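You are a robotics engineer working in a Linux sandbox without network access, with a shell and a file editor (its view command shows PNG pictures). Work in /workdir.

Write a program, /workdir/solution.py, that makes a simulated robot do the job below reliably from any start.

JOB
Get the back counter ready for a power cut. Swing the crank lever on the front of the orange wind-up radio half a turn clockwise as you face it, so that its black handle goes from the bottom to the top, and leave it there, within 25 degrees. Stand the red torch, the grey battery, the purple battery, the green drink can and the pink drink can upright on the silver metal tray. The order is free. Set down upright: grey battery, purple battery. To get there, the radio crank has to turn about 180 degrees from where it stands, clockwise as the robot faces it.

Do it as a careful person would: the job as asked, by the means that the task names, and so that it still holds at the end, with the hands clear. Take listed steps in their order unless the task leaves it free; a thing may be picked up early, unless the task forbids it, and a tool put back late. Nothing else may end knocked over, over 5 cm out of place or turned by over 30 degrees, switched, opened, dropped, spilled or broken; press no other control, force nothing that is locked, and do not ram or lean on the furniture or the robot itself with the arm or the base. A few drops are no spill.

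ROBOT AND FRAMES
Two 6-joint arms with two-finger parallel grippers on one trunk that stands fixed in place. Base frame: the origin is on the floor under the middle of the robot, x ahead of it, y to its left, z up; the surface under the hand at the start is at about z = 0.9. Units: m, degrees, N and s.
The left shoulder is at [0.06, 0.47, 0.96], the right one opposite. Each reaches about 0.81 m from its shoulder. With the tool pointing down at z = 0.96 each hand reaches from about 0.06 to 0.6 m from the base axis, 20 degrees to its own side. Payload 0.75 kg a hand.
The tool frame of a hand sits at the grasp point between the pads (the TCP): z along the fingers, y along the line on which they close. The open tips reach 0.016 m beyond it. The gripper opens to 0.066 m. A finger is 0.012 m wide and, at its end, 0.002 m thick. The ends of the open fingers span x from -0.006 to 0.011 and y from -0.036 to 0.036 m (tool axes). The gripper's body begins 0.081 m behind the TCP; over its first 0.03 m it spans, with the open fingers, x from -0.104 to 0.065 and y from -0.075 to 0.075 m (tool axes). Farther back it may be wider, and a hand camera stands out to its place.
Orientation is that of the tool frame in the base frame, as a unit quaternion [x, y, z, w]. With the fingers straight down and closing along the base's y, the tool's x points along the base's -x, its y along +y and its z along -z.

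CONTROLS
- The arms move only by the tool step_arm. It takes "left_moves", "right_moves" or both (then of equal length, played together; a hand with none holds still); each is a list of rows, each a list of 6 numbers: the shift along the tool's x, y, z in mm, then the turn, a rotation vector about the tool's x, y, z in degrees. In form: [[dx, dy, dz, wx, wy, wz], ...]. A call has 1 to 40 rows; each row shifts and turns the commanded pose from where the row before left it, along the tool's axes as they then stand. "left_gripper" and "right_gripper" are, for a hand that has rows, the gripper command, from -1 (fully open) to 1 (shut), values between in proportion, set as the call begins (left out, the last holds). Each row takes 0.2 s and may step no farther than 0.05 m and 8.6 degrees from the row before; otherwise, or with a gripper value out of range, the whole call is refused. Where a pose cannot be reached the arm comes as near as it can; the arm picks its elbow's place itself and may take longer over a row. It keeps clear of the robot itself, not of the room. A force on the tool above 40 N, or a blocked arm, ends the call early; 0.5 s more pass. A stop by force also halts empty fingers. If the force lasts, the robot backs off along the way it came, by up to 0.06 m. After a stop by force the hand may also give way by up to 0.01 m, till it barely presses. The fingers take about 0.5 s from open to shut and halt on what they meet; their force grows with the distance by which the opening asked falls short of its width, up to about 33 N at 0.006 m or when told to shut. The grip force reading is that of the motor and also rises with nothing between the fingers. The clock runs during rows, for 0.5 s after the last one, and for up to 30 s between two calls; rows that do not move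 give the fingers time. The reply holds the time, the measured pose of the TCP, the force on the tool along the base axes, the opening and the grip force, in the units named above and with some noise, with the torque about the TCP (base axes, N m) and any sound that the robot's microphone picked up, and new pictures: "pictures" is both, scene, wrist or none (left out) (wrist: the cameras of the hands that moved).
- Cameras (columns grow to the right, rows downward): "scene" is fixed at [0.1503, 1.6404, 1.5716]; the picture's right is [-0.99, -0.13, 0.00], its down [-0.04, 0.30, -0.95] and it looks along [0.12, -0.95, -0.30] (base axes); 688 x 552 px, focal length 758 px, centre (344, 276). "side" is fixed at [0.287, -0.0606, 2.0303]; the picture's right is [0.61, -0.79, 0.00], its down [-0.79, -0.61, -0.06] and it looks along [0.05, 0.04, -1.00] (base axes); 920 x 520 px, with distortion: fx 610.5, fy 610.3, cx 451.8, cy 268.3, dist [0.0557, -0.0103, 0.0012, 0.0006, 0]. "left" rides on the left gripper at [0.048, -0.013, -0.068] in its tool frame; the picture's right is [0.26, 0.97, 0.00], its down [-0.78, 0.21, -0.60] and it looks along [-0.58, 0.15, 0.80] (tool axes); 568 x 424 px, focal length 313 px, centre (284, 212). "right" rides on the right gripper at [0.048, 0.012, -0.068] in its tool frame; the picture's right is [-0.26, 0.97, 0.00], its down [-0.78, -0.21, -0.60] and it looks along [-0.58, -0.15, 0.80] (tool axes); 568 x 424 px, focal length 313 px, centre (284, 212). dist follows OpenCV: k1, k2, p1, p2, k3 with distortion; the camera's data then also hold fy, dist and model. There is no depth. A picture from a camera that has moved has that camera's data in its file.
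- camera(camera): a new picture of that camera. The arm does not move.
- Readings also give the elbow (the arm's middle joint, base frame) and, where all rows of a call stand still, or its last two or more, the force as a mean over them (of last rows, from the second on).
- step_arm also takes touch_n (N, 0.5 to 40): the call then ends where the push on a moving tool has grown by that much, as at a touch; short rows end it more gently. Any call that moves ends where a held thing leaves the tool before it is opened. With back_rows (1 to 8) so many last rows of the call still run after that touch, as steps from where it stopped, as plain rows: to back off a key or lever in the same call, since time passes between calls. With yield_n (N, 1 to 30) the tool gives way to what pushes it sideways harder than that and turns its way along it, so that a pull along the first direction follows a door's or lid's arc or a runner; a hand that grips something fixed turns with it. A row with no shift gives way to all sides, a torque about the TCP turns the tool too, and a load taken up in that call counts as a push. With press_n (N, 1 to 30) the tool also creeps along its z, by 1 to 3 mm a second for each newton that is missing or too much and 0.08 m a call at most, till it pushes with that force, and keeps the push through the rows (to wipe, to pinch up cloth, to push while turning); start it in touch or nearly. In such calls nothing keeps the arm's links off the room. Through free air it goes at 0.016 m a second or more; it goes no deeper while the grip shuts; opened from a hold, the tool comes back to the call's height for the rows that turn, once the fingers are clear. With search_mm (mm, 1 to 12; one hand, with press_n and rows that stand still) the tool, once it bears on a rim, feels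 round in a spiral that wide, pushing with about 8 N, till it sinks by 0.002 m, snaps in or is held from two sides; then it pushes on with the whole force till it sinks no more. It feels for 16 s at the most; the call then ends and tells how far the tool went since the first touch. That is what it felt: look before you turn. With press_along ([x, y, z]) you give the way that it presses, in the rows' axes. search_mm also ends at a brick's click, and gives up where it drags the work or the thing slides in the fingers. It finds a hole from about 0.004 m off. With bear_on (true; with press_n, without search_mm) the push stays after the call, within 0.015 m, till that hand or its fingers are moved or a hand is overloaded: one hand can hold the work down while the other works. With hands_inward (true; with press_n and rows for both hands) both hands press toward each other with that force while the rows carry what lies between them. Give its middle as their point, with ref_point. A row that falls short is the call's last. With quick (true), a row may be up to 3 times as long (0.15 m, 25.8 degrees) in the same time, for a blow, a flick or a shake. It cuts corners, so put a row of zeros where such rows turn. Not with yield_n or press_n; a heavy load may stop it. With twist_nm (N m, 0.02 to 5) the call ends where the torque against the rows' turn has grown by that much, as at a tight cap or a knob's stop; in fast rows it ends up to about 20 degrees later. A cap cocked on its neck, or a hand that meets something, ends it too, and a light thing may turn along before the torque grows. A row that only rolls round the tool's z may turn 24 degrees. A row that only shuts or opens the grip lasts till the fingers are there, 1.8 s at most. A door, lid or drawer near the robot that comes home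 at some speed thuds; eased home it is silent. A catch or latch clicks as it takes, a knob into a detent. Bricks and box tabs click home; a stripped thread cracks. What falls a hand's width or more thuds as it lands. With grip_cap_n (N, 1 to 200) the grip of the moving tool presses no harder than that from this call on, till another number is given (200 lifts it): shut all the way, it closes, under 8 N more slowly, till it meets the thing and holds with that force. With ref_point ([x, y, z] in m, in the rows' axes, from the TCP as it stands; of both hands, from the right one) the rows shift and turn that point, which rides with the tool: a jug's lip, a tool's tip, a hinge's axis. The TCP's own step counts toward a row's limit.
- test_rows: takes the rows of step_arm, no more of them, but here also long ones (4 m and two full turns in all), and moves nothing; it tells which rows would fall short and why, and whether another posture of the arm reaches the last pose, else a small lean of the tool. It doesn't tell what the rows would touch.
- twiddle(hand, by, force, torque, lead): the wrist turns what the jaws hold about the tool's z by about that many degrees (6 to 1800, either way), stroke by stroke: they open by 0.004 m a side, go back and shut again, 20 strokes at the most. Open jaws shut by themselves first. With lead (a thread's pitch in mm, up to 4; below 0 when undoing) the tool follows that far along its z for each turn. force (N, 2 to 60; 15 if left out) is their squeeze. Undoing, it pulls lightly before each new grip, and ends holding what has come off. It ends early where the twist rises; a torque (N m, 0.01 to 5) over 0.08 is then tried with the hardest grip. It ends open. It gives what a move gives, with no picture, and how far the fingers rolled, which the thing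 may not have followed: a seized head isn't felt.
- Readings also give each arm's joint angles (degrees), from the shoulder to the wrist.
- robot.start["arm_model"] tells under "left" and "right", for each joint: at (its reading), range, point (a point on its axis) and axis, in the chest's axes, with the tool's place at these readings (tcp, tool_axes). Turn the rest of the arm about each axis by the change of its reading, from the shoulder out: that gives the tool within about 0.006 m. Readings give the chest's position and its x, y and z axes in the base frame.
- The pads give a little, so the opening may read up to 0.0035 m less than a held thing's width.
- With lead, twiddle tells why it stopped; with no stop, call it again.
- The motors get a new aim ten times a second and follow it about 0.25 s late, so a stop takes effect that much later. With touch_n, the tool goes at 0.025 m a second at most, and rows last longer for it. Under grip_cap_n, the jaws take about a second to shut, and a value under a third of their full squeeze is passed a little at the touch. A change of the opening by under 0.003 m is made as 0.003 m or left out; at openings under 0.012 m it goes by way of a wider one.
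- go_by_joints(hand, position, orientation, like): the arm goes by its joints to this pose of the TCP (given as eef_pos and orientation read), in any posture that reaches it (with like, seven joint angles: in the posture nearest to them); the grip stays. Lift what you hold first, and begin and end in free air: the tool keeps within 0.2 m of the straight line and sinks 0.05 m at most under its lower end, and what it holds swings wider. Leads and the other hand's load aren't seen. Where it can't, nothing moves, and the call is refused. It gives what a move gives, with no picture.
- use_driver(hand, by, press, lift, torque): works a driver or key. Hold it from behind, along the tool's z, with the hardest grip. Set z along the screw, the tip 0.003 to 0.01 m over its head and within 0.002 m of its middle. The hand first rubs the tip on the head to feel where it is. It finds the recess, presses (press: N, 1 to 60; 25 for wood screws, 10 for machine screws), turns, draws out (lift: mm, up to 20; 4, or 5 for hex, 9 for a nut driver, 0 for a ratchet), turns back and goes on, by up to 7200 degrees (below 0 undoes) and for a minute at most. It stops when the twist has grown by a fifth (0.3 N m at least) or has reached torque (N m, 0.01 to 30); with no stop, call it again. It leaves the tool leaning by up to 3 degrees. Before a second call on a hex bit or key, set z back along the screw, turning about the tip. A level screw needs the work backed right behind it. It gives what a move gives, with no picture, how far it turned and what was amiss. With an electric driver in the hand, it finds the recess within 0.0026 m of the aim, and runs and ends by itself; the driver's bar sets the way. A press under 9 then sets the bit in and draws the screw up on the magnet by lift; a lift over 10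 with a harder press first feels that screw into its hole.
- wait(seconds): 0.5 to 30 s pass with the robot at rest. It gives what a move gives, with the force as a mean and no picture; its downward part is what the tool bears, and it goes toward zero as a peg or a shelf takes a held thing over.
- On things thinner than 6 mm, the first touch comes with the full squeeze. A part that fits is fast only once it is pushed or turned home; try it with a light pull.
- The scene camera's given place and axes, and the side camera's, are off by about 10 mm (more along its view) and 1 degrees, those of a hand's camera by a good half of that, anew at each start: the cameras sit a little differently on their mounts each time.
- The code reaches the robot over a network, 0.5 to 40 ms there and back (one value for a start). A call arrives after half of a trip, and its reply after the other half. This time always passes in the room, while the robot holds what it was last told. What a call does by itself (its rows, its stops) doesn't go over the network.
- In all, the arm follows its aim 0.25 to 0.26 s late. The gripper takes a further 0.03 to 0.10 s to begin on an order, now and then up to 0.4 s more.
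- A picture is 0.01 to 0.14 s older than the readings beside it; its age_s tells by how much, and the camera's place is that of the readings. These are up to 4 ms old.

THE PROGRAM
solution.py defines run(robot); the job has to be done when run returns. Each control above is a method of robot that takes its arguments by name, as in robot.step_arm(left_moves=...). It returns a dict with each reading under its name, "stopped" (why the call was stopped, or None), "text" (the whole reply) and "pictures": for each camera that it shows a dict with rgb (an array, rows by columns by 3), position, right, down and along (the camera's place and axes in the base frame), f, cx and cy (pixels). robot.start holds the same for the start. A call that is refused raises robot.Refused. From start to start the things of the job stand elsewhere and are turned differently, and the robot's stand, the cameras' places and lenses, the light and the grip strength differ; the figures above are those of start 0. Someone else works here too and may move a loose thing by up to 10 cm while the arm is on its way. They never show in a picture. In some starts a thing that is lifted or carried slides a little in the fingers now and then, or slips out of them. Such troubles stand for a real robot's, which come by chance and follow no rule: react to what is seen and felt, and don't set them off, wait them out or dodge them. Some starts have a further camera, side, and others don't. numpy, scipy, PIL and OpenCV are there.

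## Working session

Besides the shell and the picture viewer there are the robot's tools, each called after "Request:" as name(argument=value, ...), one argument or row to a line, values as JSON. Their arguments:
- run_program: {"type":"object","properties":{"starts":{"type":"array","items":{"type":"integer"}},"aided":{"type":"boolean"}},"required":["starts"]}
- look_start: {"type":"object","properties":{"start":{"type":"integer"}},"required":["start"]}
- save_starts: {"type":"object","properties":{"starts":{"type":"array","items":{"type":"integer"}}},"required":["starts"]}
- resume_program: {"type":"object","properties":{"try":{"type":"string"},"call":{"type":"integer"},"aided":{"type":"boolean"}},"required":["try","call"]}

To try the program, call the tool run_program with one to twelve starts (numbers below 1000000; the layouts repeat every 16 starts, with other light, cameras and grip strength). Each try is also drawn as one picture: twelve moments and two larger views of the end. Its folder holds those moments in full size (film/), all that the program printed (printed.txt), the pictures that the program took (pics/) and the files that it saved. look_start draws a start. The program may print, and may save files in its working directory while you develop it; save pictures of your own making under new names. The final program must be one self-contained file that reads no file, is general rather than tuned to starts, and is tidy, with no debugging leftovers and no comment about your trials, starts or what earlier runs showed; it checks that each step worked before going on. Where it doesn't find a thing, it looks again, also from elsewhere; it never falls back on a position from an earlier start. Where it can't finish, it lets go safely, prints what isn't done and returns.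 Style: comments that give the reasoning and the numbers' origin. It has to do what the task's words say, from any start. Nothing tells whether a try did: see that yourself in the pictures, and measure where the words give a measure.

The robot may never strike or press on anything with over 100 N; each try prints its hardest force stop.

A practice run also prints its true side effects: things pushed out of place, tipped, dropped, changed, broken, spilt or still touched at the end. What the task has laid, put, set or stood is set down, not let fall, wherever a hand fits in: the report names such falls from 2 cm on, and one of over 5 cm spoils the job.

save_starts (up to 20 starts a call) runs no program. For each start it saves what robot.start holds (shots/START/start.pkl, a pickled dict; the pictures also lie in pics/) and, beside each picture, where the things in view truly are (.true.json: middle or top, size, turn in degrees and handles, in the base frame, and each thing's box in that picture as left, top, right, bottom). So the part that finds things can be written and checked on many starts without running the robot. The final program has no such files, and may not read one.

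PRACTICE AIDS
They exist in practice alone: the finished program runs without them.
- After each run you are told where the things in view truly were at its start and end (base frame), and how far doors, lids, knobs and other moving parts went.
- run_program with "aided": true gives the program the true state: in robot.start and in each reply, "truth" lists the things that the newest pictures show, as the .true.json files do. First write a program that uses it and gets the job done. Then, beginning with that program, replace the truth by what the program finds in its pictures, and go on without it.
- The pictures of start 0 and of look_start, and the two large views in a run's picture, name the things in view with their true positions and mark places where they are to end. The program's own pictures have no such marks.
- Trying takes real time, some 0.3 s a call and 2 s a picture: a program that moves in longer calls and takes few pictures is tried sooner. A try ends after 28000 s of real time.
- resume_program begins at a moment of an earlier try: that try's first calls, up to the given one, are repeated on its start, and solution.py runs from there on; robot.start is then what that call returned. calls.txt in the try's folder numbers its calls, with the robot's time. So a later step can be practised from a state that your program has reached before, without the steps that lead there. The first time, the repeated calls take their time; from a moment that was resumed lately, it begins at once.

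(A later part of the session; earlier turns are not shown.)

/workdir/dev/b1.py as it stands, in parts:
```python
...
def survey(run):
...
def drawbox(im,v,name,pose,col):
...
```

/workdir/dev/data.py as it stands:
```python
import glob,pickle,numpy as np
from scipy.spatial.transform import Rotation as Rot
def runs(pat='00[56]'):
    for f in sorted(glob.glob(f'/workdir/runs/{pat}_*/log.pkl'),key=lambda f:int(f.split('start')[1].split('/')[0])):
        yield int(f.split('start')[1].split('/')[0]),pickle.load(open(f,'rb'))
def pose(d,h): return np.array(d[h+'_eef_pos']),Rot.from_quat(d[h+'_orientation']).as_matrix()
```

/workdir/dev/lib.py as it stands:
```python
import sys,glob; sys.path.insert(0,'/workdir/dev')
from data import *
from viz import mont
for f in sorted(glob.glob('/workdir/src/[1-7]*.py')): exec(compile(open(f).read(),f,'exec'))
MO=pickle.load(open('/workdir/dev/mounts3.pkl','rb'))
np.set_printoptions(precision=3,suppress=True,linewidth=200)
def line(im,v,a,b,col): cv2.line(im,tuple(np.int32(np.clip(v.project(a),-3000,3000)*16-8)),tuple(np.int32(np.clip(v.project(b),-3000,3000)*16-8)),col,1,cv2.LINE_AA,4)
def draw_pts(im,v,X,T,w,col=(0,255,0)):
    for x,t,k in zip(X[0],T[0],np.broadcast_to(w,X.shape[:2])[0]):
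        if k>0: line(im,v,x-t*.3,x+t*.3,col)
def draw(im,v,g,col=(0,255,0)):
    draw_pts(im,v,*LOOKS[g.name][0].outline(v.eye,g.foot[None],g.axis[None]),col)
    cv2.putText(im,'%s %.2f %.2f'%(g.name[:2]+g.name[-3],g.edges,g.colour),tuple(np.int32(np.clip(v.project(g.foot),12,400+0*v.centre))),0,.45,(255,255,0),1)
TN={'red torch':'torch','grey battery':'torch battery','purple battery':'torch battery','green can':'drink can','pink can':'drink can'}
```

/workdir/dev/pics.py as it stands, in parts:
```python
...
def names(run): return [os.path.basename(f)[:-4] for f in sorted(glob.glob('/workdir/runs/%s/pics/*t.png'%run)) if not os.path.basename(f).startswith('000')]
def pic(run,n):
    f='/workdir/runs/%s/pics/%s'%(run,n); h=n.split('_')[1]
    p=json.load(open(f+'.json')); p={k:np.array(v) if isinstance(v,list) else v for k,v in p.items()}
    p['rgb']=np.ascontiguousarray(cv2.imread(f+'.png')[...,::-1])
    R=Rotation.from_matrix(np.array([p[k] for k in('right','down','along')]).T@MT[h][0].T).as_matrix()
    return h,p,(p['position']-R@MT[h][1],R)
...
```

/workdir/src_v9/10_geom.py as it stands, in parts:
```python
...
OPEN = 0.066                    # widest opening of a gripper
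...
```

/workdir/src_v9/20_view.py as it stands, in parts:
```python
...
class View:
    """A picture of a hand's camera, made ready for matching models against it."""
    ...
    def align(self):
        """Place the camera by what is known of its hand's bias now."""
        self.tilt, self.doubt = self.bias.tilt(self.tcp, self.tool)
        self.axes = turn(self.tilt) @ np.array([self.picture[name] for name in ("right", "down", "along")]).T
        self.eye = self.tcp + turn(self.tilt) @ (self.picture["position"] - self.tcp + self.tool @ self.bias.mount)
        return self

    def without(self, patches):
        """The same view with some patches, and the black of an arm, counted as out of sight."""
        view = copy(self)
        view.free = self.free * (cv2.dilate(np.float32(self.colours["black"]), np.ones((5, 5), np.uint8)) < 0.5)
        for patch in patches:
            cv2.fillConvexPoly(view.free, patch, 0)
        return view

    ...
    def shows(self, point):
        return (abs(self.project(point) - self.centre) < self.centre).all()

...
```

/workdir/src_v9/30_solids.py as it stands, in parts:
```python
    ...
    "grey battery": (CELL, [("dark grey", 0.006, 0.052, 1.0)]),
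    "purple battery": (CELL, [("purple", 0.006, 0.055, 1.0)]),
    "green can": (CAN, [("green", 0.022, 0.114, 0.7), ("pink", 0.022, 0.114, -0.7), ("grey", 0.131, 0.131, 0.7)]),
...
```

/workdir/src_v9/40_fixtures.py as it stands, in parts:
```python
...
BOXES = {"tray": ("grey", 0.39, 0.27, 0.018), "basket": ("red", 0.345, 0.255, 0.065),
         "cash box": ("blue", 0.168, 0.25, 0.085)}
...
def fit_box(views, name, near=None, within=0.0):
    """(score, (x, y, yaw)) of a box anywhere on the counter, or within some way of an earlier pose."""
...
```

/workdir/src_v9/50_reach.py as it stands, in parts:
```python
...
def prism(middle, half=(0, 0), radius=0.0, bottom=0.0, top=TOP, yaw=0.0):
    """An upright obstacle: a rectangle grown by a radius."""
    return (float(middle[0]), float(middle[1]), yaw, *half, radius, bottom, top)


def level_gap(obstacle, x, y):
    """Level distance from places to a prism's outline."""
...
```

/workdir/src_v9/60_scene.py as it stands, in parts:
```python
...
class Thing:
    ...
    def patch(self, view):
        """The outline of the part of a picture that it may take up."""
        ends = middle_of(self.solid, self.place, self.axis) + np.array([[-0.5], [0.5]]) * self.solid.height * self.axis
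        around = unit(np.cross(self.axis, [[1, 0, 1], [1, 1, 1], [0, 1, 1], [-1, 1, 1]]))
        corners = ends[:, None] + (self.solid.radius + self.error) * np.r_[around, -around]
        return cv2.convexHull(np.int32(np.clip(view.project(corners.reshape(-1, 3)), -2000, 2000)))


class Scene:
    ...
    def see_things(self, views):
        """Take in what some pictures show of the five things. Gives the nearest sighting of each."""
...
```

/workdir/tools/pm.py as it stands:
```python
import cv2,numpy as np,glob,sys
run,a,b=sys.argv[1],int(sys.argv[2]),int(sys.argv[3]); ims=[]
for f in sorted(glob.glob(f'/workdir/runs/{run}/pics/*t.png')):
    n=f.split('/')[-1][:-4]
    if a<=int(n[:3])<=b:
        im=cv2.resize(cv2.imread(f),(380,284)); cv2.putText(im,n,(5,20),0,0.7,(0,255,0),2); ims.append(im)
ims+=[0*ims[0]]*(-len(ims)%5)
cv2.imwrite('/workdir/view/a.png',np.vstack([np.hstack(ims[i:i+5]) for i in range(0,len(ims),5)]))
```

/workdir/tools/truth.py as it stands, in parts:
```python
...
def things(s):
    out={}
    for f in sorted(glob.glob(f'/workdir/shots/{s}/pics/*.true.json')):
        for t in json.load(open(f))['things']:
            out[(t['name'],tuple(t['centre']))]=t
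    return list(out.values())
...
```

View /workdir/view/a.png

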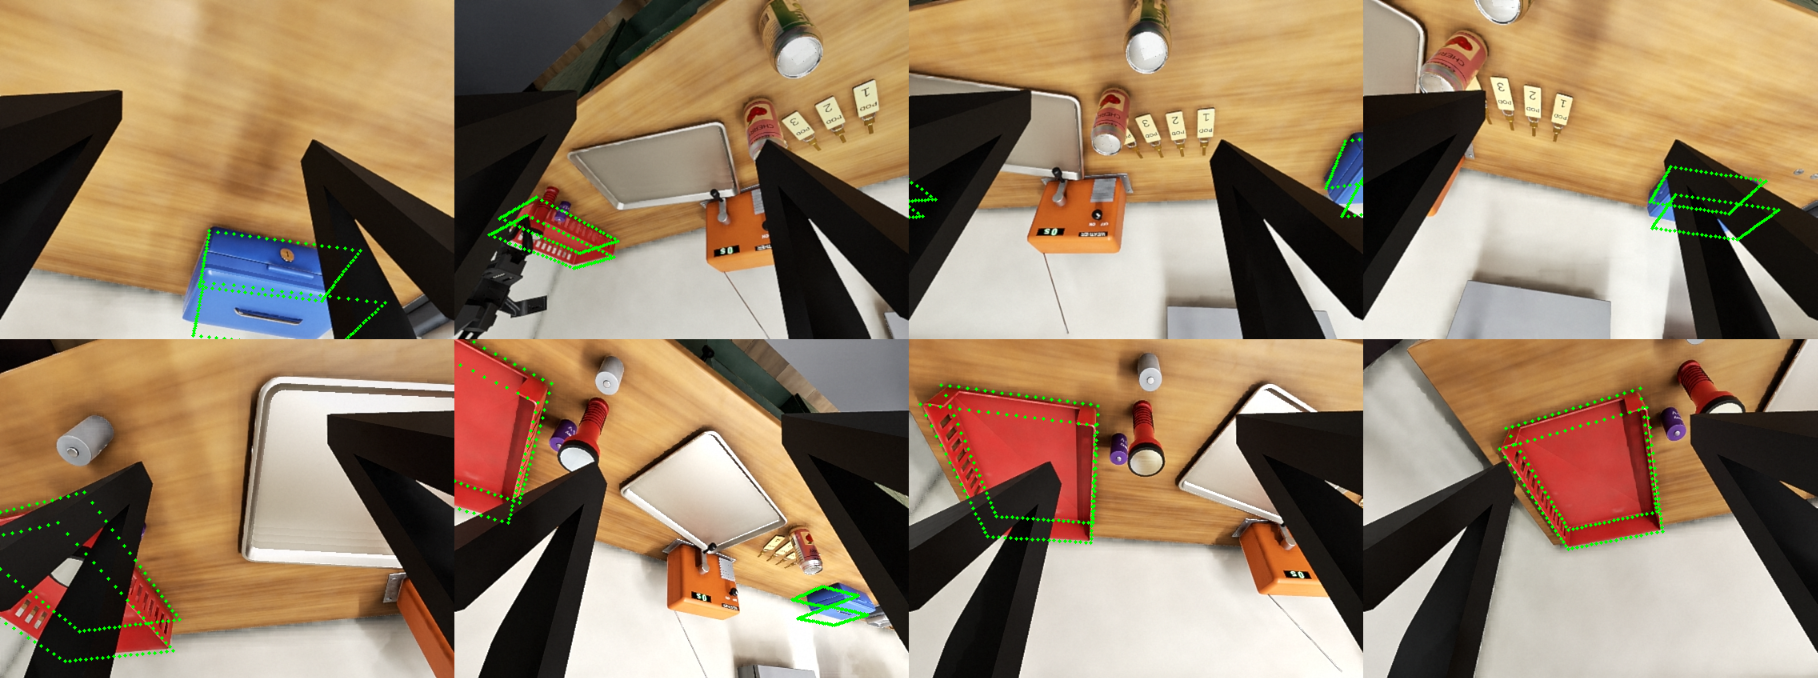

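```bash
cd /workdir && grep -l "Fetch\|lying_grasps" dev/*.py; cat dev/base.py dev/data.py | head -80; cat dev/p6.py; cat dev/l1.py | head -50
```

```text
import numpy as np, cv2, pickle, time
from scipy.spatial.transform import Rotation as Rot

def rotv(v): return cv2.Rodrigues(np.asarray(v,float).reshape(3))[0]
def logr(R): return Rot.from_matrix(R).as_rotvec()
def Rz(d): return rotv([0,0,np.radians(d)])
def Ry(d): return rotv([0,np.radians(d),0])
def Rx(d): return rotv([np.radians(d),0,0])
DOWN=np.diag([-1.,1,-1])
def tool(az,lean,roll=0):
    "fingers lean from straight down toward azimuth az"
    return Rz(az)@Ry(-lean)@DOWN@Rz(roll)
SH={'left':np.array([.06,.47,.96]),'right':np.array([.06,-.47,.96])}
def azim(h,p): return np.degrees(np.arctan2(p[1]-SH[h][1],p[0]-SH[h][0]))
def fk(model,q,chest=(0,0,.96)):
    R=np.array(model['tool_axes']).T; p=np.array(model['tcp'],float)
    for i in range(6,-1,-1):
        a=np.array(model['axis'][i])
        if not a.any(): continue
        Q=rotv(a/np.linalg.norm(a)*np.radians(q[i]-model['at'][i])); c=np.array(model['point'][i])
        p=c+Q@(p-c); R=Q@R
    return p+chest,R
def ik(h,p,R):
    s=1 if h=='right' else -1
    w=p-.2*R[:,2]-SH[h]
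    az=np.arctan2(w[1],w[0]); r=np.hypot(w[0],w[1]); d=np.linalg.norm(w)
    a,b=.3059,.3
    if d>a+b: return None
    bend=np.arccos((d*d-a*a-b*b)/(2*a*b))
    up=np.arctan2(r,w[2])-np.arctan2(b*np.sin(bend),a+b*np.cos(bend))
    F=Rz(np.degrees(az))@Ry(np.degrees(up+bend))
    M=F.T@R
    q5=np.arctan2(M[1,2],M[0,2]); q6=np.arccos(np.clip(M[2,2],-1,1))
    if abs(q5)>np.pi/2: q5-=np.pi*np.sign(q5); q6=-q6
    N=(rotv([0,0,q5])@rotv([0,q6,0])).T@M
    q7=np.arctan2(N[1,0],N[0,0])
    q=np.degrees([s*az,up,0,bend,s*q5,q6,s*q7]); q[1]-=11.2; q[3]+=11.2
    return q

class Exp:
    def __init__(s,robot):
        s.r=robot; s.last=robot.start; s.log=[]; s.n=0
        s.cmd={h:s.pose(h) for h in SH}
        s.keep('start',robot.start)
    def pose(s,h):
        return np.array(s.last[h+'_eef_pos']),Rot.from_quat(s.last[h+'_orientation']).as_matrix()
    def keep(s,tag,rep):
        if 'left_eef_pos' in rep: s.last=rep
        d={k:v for k,v in rep.items()}; d['tag']=tag; d['cmd']=dict(s.cmd)
        s.log.append(d); return rep
    def rows(s,a,b,step=.04,turn=7,n=None):
        (p0,R0),(p1,R1)=a,b
        w=logr(R0.T@R1)
        n=n or max(1,int(np.ceil(max(np.linalg.norm(p1-p0)/step,np.degrees(np.linalg.norm(w))/turn))))
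        return [list(((R0@rotv(w*k/n)).T@(p1-p0)/n*1000))+list(np.degrees(w)/n) for k in range(n)]
    def go(s,h,p,R,tag='',pics='none',step=.04,hold=2,**kw):
        p=np.array(p,float)
        rows=s.rows(s.cmd[h],(p,R),step)+[[0]*6]*hold
        rows=[[float(x) for x in r] for r in rows]
        while rows:
            part,rows=rows[:40],rows[40:]
            rep=s.r.step_arm(**{h+'_moves':part},pictures=pics if not rows else 'none',**kw)
        s.cmd[h]=(p,R); s.keep(tag,rep); s.show(h,tag)
        return rep
    def show(s,h,tag=''):
        p,R=s.pose(h); pc,Rc=s.cmd[h]; L=s.last
        print(f"{tag:10s} {h} t={L['time']:.1f} p={p.round(4)} e={((p-pc)*1000).round(1)} r={np.degrees(logr(R@Rc.T)).round(1)} F={L[h+'_ft_force']} w={L[h+'_width']} g={L[h+'_finger_force']} q={L[h+'_joint angles']} stop={L['stopped']}")
    def cam(s,c,tag=''):
        return s.keep(tag,s.r.camera(camera=c))
    def save(s): pickle.dump(s.log,open('log.pkl','wb'))

LO=np.array([-170,-100,-1,14,-170,-100,-170]); HI=np.array([170,66,1,170,170,123,170])
def ok(h,p,R):
    q=ik(h,p,R); return q is not None and (q>=LO).all() and (q<=HI).all()
def path(h,a,b,step=.035,turn=7):
    (p0,R0),(p1,R1)=a,b
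    a0,a1=azim(h,p0),azim(h,p1)
    u0,u1=Rz(-a0)@(p0-SH[h]),Rz(-a1)@(p1-SH[h]); Q0,Q1=Rz(-a0)@R0,Rz(-a1)@R1
    w=logr(Q0.T@Q1)
    n=max(1,int(np.ceil(max(np.linalg.norm(p1-p0)*1.15/step,(np.degrees(np.linalg.norm(w))+abs(a1-a0))/turn))))
from p2 import *
for s in [int(x) for x in sys.argv[1:]]:
  for name in ('red torch','grey battery','green can'):
    out=[]
    for az in range(0,360,45):
        sc=mkscene(L[s]); t=sc.things[name]; t.axis=np.array([np.cos(np.radians(az)),np.sin(np.radians(az)),0])
        t0=time.time(); o=options_for(sc,name); oth=[p for n,p in sc.prisms().items() if n!=name]
        r=min(((*next(x.choices(oth))[:2],type(x).__name__,next(x.choices([]))[0]) for x in o),key=lambda r:r[0])
        out.append('%d:%s%s %.1f/%.1f'%(az,r[2][0],r[1].hand[0],r[0],r[3]))
    print(s,name,t.place[:2],' | '.join(out),'%.1fs'%(time.time()-t0))
from route import *
import time
CASES=[('023_start45','red torch',(.375,.186),(.484,.116),34),('023_start45','pink can',(.58,.13),(.611,.148),75),('023_start45','grey battery',(.512,-.176),(.51,-.218),99),('023_start45','green can',(.502,.227),(.372,.222),122),
('023_start46','green can',(.383,.443),(.332,.413),52),('022_start32','red torch',(.45,-.2),(.397,-.176),168)]
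ims=[]
for run,name,last,true,first in [CASES[int(k)] for k in sys.argv[2:]]:
    L=load(run); B=biases(run,L); n=0
    for i,h in shots(L):
        if i<first: continue
        v=view_of(L,i,h,B[h]); c=np.r_[true,.93]
        if not v.shows(c) or np.linalg.norm(c-v.eye)>.55: continue
        n+=1
        if n>9: break
        t0=time.process_time()
        th=Thing(name,np.r_[last,TOP],.03); sd=lying_seeds(v,name,th); t1=time.process_time()
        G=sorted((fit_thing(v,name,*s) for s in sd),key=lambda g:-g.score); U=sorted((fit_thing(v,name,*s) for s in standing_seeds(v,name)),key=lambda g:-g.score)
        print(run[-2:],name,i,'%.1fs'%(t1-t0),' | '.join('%.2f e%.2f c%.2f s%.2f (%.0f %.0f) az %.0f sl %.0f'%(g.score,g.edges,g.colour,g.seen,*(1000*(g.place[:2]-true)),heading(g.axis),np.degrees(g.axis[2])) for g in G[:2]),' UP',' '.join('%.2f/%.2f'%(g.score,g.seen) for g in U[:1]))
        im=v.rgb.copy()
        if G: draw(im,v,G[0])
        u=np.clip(v.project(c),120,2*v.centre-120).astype(int); im=cv2.resize(im[u[1]-120:u[1]+120,u[0]-120:u[0]+120],(300,300)); cv2.putText(im,'%d'%i,(5,20),0,.6,(255,255,0),2); ims.append(im)
cv2.imwrite('/workdir/view/%s.png'%sys.argv[1],mont(ims,6)[...,::-1])
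```

```bash
cd /workdir && ls runs/034_start151/pics/*t.png | wc -l; ls runs/034_start151/pics/*t.png | tail -1; python tools/pm.py 034_start151 40 69
```

```text
112
runs/034_start151/pics/458_left.png
```

View /workdir/view/a.png

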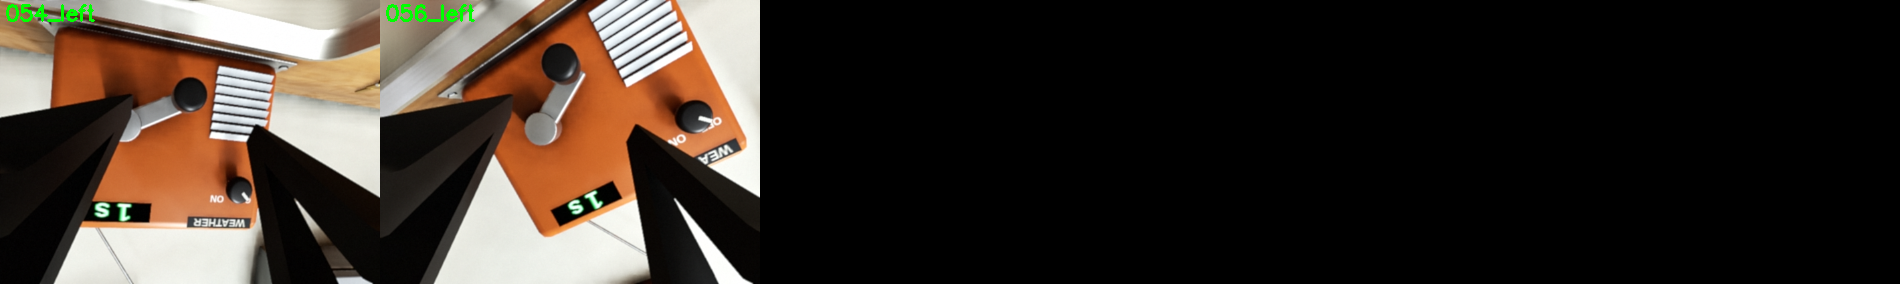

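```bash
cd /workdir && ls runs/034_start151/pics/*t.png | xargs -n1 basename | tr '\n' ' '; cat dev/p2.py; python tools/pm.py 034_start151 205 275
```

```text
000_left.png 000_right.png 001_left.png 002_left.png 004_left.png 005_right.png 007_right.png 008_right.png 012_left.png 017_right.png 022_left.png 026_left.png 029_left.png 054_left.png 056_left.png 074_left.png 077_left.png 093_left.png 095_left.png 109_left.png 113_right.png 117_right.png 120_right.png 123_right.png 127_right.png 129_right.png 131_right.png 132_left.png 145_right.png 149_left.png 153_left.png 156_left.png 159_left.png 163_left.png 165_left.png 167_left.png 168_right.png 181_left.png 184_left.png 187_left.png 190_left.png 194_left.png 200_left.png 202_left.png 206_right.png 208_right.png 212_left.png 216_right.png 220_right.png 224_right.png 227_right.png 229_right.png 233_right.png 234_left.png 249_right.png 252_right.png 255_right.png 258_right.png 261_right.png 263_right.png 266_right.png 268_right.png 269_left.png 282_right.png 286_left.png 289_left.png 291_left.png 295_left.png 298_left.png 301_left.png 303_left.png 304_right.png 317_left.png 321_right.png 324_right.png 326_right.png 329_right.png 331_right.png 333_right.png 336_right.png 337_left.png 352_right.png 354_right.png 357_right.png 360_right.png 364_right.png 366_right.png 368_right.png 370_right.png 371_left.png 386_right.png 388_right.png 391_right.png 394_right.png 397_right.png 399_right.png 401_right.png 404_right.png 405_left.png 416_right.png 418_right.png 421_right.png 424_right.png 428_right.png 430_right.png 432_right.png 434_right.png 435_left.png 448_right.png 451_left.png 455_right.png 458_left.png from lib import *
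import time
L=pickle.load(open('/workdir/dev/layouts.pkl','rb'))
def mkscene(l):
    sc=Scene(); sc.tray=l['tray']; sc.pivot=l['pivot']+[.005,0,0]
    sc.boxes={'basket':np.r_[sc.pivot[:2]+[-.1,-.64],0],'cash box':np.r_[sc.pivot[:2]+[-.01,.78],0]}
    sc.things={n:Thing(n,p,.015) for n,p in l['things'].items()}; return sc
if __name__=='__main__':
  for s in [int(x) for x in sys.argv[1:]] or sorted(L):
    l=L[s]; sc=mkscene(l); t0=time.time(); oth=list(sc.prisms().values())
    sw=[list(strokes(sc,h)) for h in HANDS]; cs=[sum(st.ways(st.row[None]).cost(oth)[0] for st in x) for x in sw]; w=sw[int(np.argmin(cs))]; hand=w[0].hand
    print(s,sc.pivot[:2],hand,np.round(cs,2),'%.1fs'%(time.time()-t0))
    for st in w:
        P=st.poses(st.row[None],st.handles,st.angles[:,None])[:,0]; S=Sweep(hand,P,hand_balls(hand,KNOB_OPENING)); el,wr,sp=arm_shape(hand,P); ln=np.linalg.norm(wr-SHOULDER[hand],axis=-1)
        F=sc.fixtures(False); r=st.row
        print('    c %.2f az %3d>%3d lean %d>%d skew %4d>%4d len %.3f>%.3f sh %2d lift %3d spare %2d slant %.2f gap rim %3d fix %3d things %3d'%(st.ways(r[None]).cost(oth)[0],r[0],r[3],r[1],r[4],r[2],r[5],ln[0],ln[-1],1000*abs(np.diff(el[:,2])).sum(),1000*(wr[-1,2]-wr[0,2]),1000*sp.min(),abs(tool_axes(P)[:,0,1]).max(),1000*min(S.gap(x).min() for x in F[-4:]),1000*min(S.gap(x).min() for x in F[:-4]),1000*min(S.gap(x).min() for x in oth)))
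```

View /workdir/view/a.png

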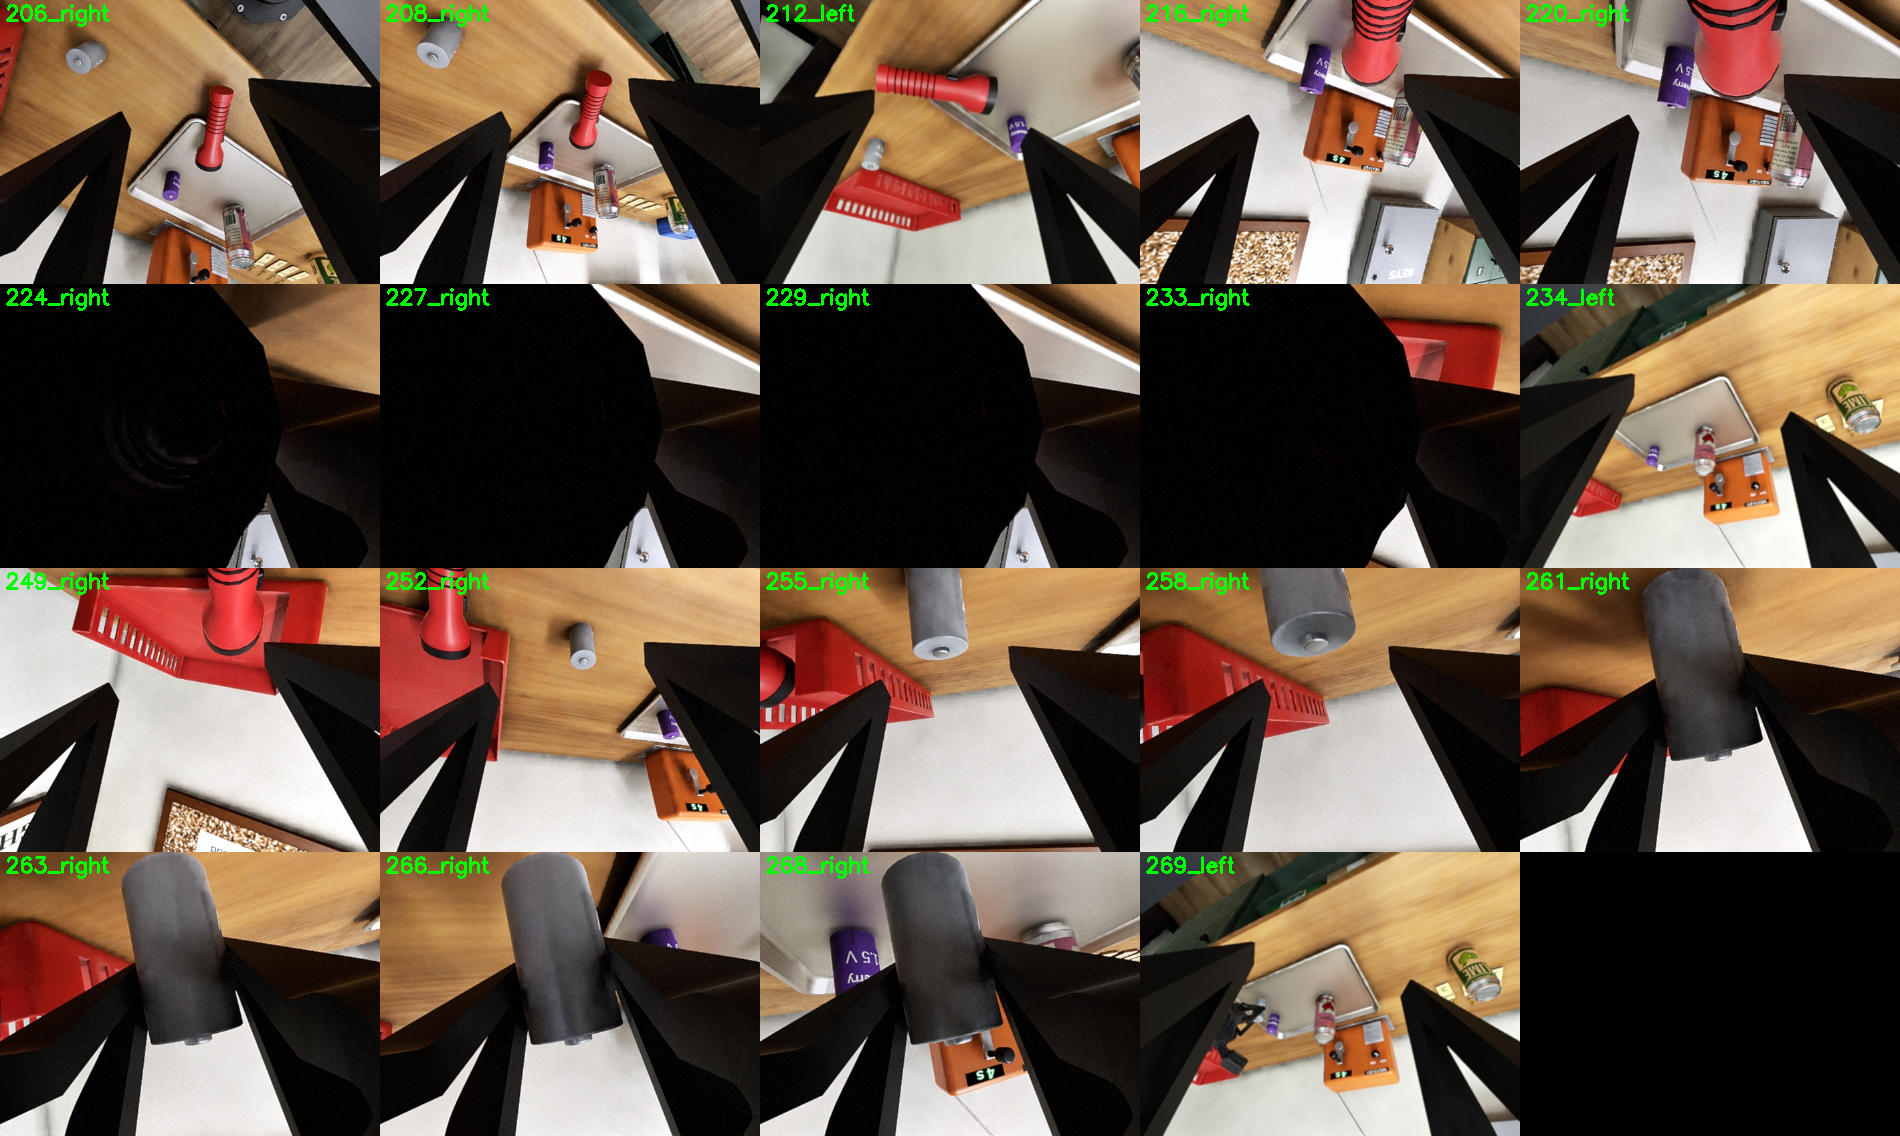

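```bash
cd /workdir && export OMP_NUM_THREADS=1 OPENBLAS_NUM_THREADS=1 && cat > dev/b2.py <<'EOF'
from b1 import *
run=sys.argv[1]
scene,views,B=survey(run)
box=fit_box(views,'basket')[1]; print(box)
ims=[]
for n in names(run)[6:]:
    h,p,pose=pic(run,n)
    if h!='right' or pose[0][2]<1.08: continue
    v=View(p,pose,OPEN,B[h])
    if not v.shows(np.r_[box[:2]+[-.08,.1],.93]): continue
    S=scene.see_things([v])
    t0=time.process_time()
    w=v.align().without([t.patch(v) for t in scene.things.values()])
    q,b=fit_box([w],'basket',box,0.02)
    _,l,wd,hh=BOXES['basket']; t=scene.things['purple battery']
    print(n,pose[0],'%.2f'%q,b,'gap %.3f'%level_gap(prism(b,(l/2,wd/2),yaw=b[2]),*t.place[:2]),t.place,'%.2fs'%(time.process_time()-t0))
    im=v.rgb.copy(); drawbox(im,v,'basket',b,(0,255,0)); ims.append(im[...,::-1])
    if len(ims)==12: break
ims+=[0*ims[0]]*(-len(ims)%4)
cv2.imwrite('/workdir/view/a.png',cv2.resize(np.vstack([np.hstack(ims[i:i+4]) for i in range(0,len(ims),4)]),None,fx=.8,fy=.8))
EOF
cd dev && sed -i '1a import time' b2.py && python b2.py 034_start154
```

```text
[ 0.588 -0.531  0.045]
116_right [ 0.296 -0.381  1.122] 0.41 [ 0.592 -0.544  0.032] gap 0.051 [ 0.48  -0.369  0.9  ] 0.03s
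119_right [ 0.345 -0.361  1.082] 0.15 [ 0.577 -0.556  0.011] gap 0.058 [ 0.48  -0.372  0.9  ] 0.03s
167_right [ 0.197 -0.327  1.272] 0.24 [ 0.588 -0.555  0.008] gap 0.055 [ 0.481 -0.373  0.9  ] 0.03s
184_right [ 0.363 -0.4    1.117] 0.36 [ 0.57  -0.551  0.007] gap 0.050 [ 0.481 -0.373  0.9  ] 0.03s
193_right [ 0.432 -0.384  1.178] 0.41 [ 0.592 -0.556 -0.005] gap 0.053 [ 0.478 -0.376  0.9  ] 0.03s
195_right [ 0.363 -0.402  1.127] 0.37 [ 0.569 -0.552 -0.001] gap 0.049 [ 0.479 -0.376  0.9  ] 0.03s
198_right [ 0.364 -0.405  1.118] 0.36 [ 0.572 -0.553  0.019] gap 0.051 [ 0.48  -0.376  0.9  ] 0.03s
207_right [ 0.434 -0.388  1.178] 0.43 [ 0.591 -0.557 -0.004] gap 0.052 [ 0.478 -0.377  0.9  ] 0.04s
209_right [ 0.362 -0.405  1.129] 0.36 [ 0.571 -0.553  0.014] gap 0.050 [ 0.479 -0.378  0.9  ] 0.02s
230_right [ 0.197 -0.327  1.272] 0.20 [ 0.586 -0.562 -0.003] gap 0.055 [ 0.479 -0.379  0.9  ] 0.03s
245_right [ 0.229 -0.389  1.121] 0.41 [ 0.587 -0.554  0.001] gap 0.050 [ 0.479 -0.377  0.9  ] 0.02s
276_right [ 0.363 -0.405  1.118] 0.34 [ 0.572 -0.553  0.045] gap 0.052 [ 0.479 -0.377  0.9  ] 0.03s
```

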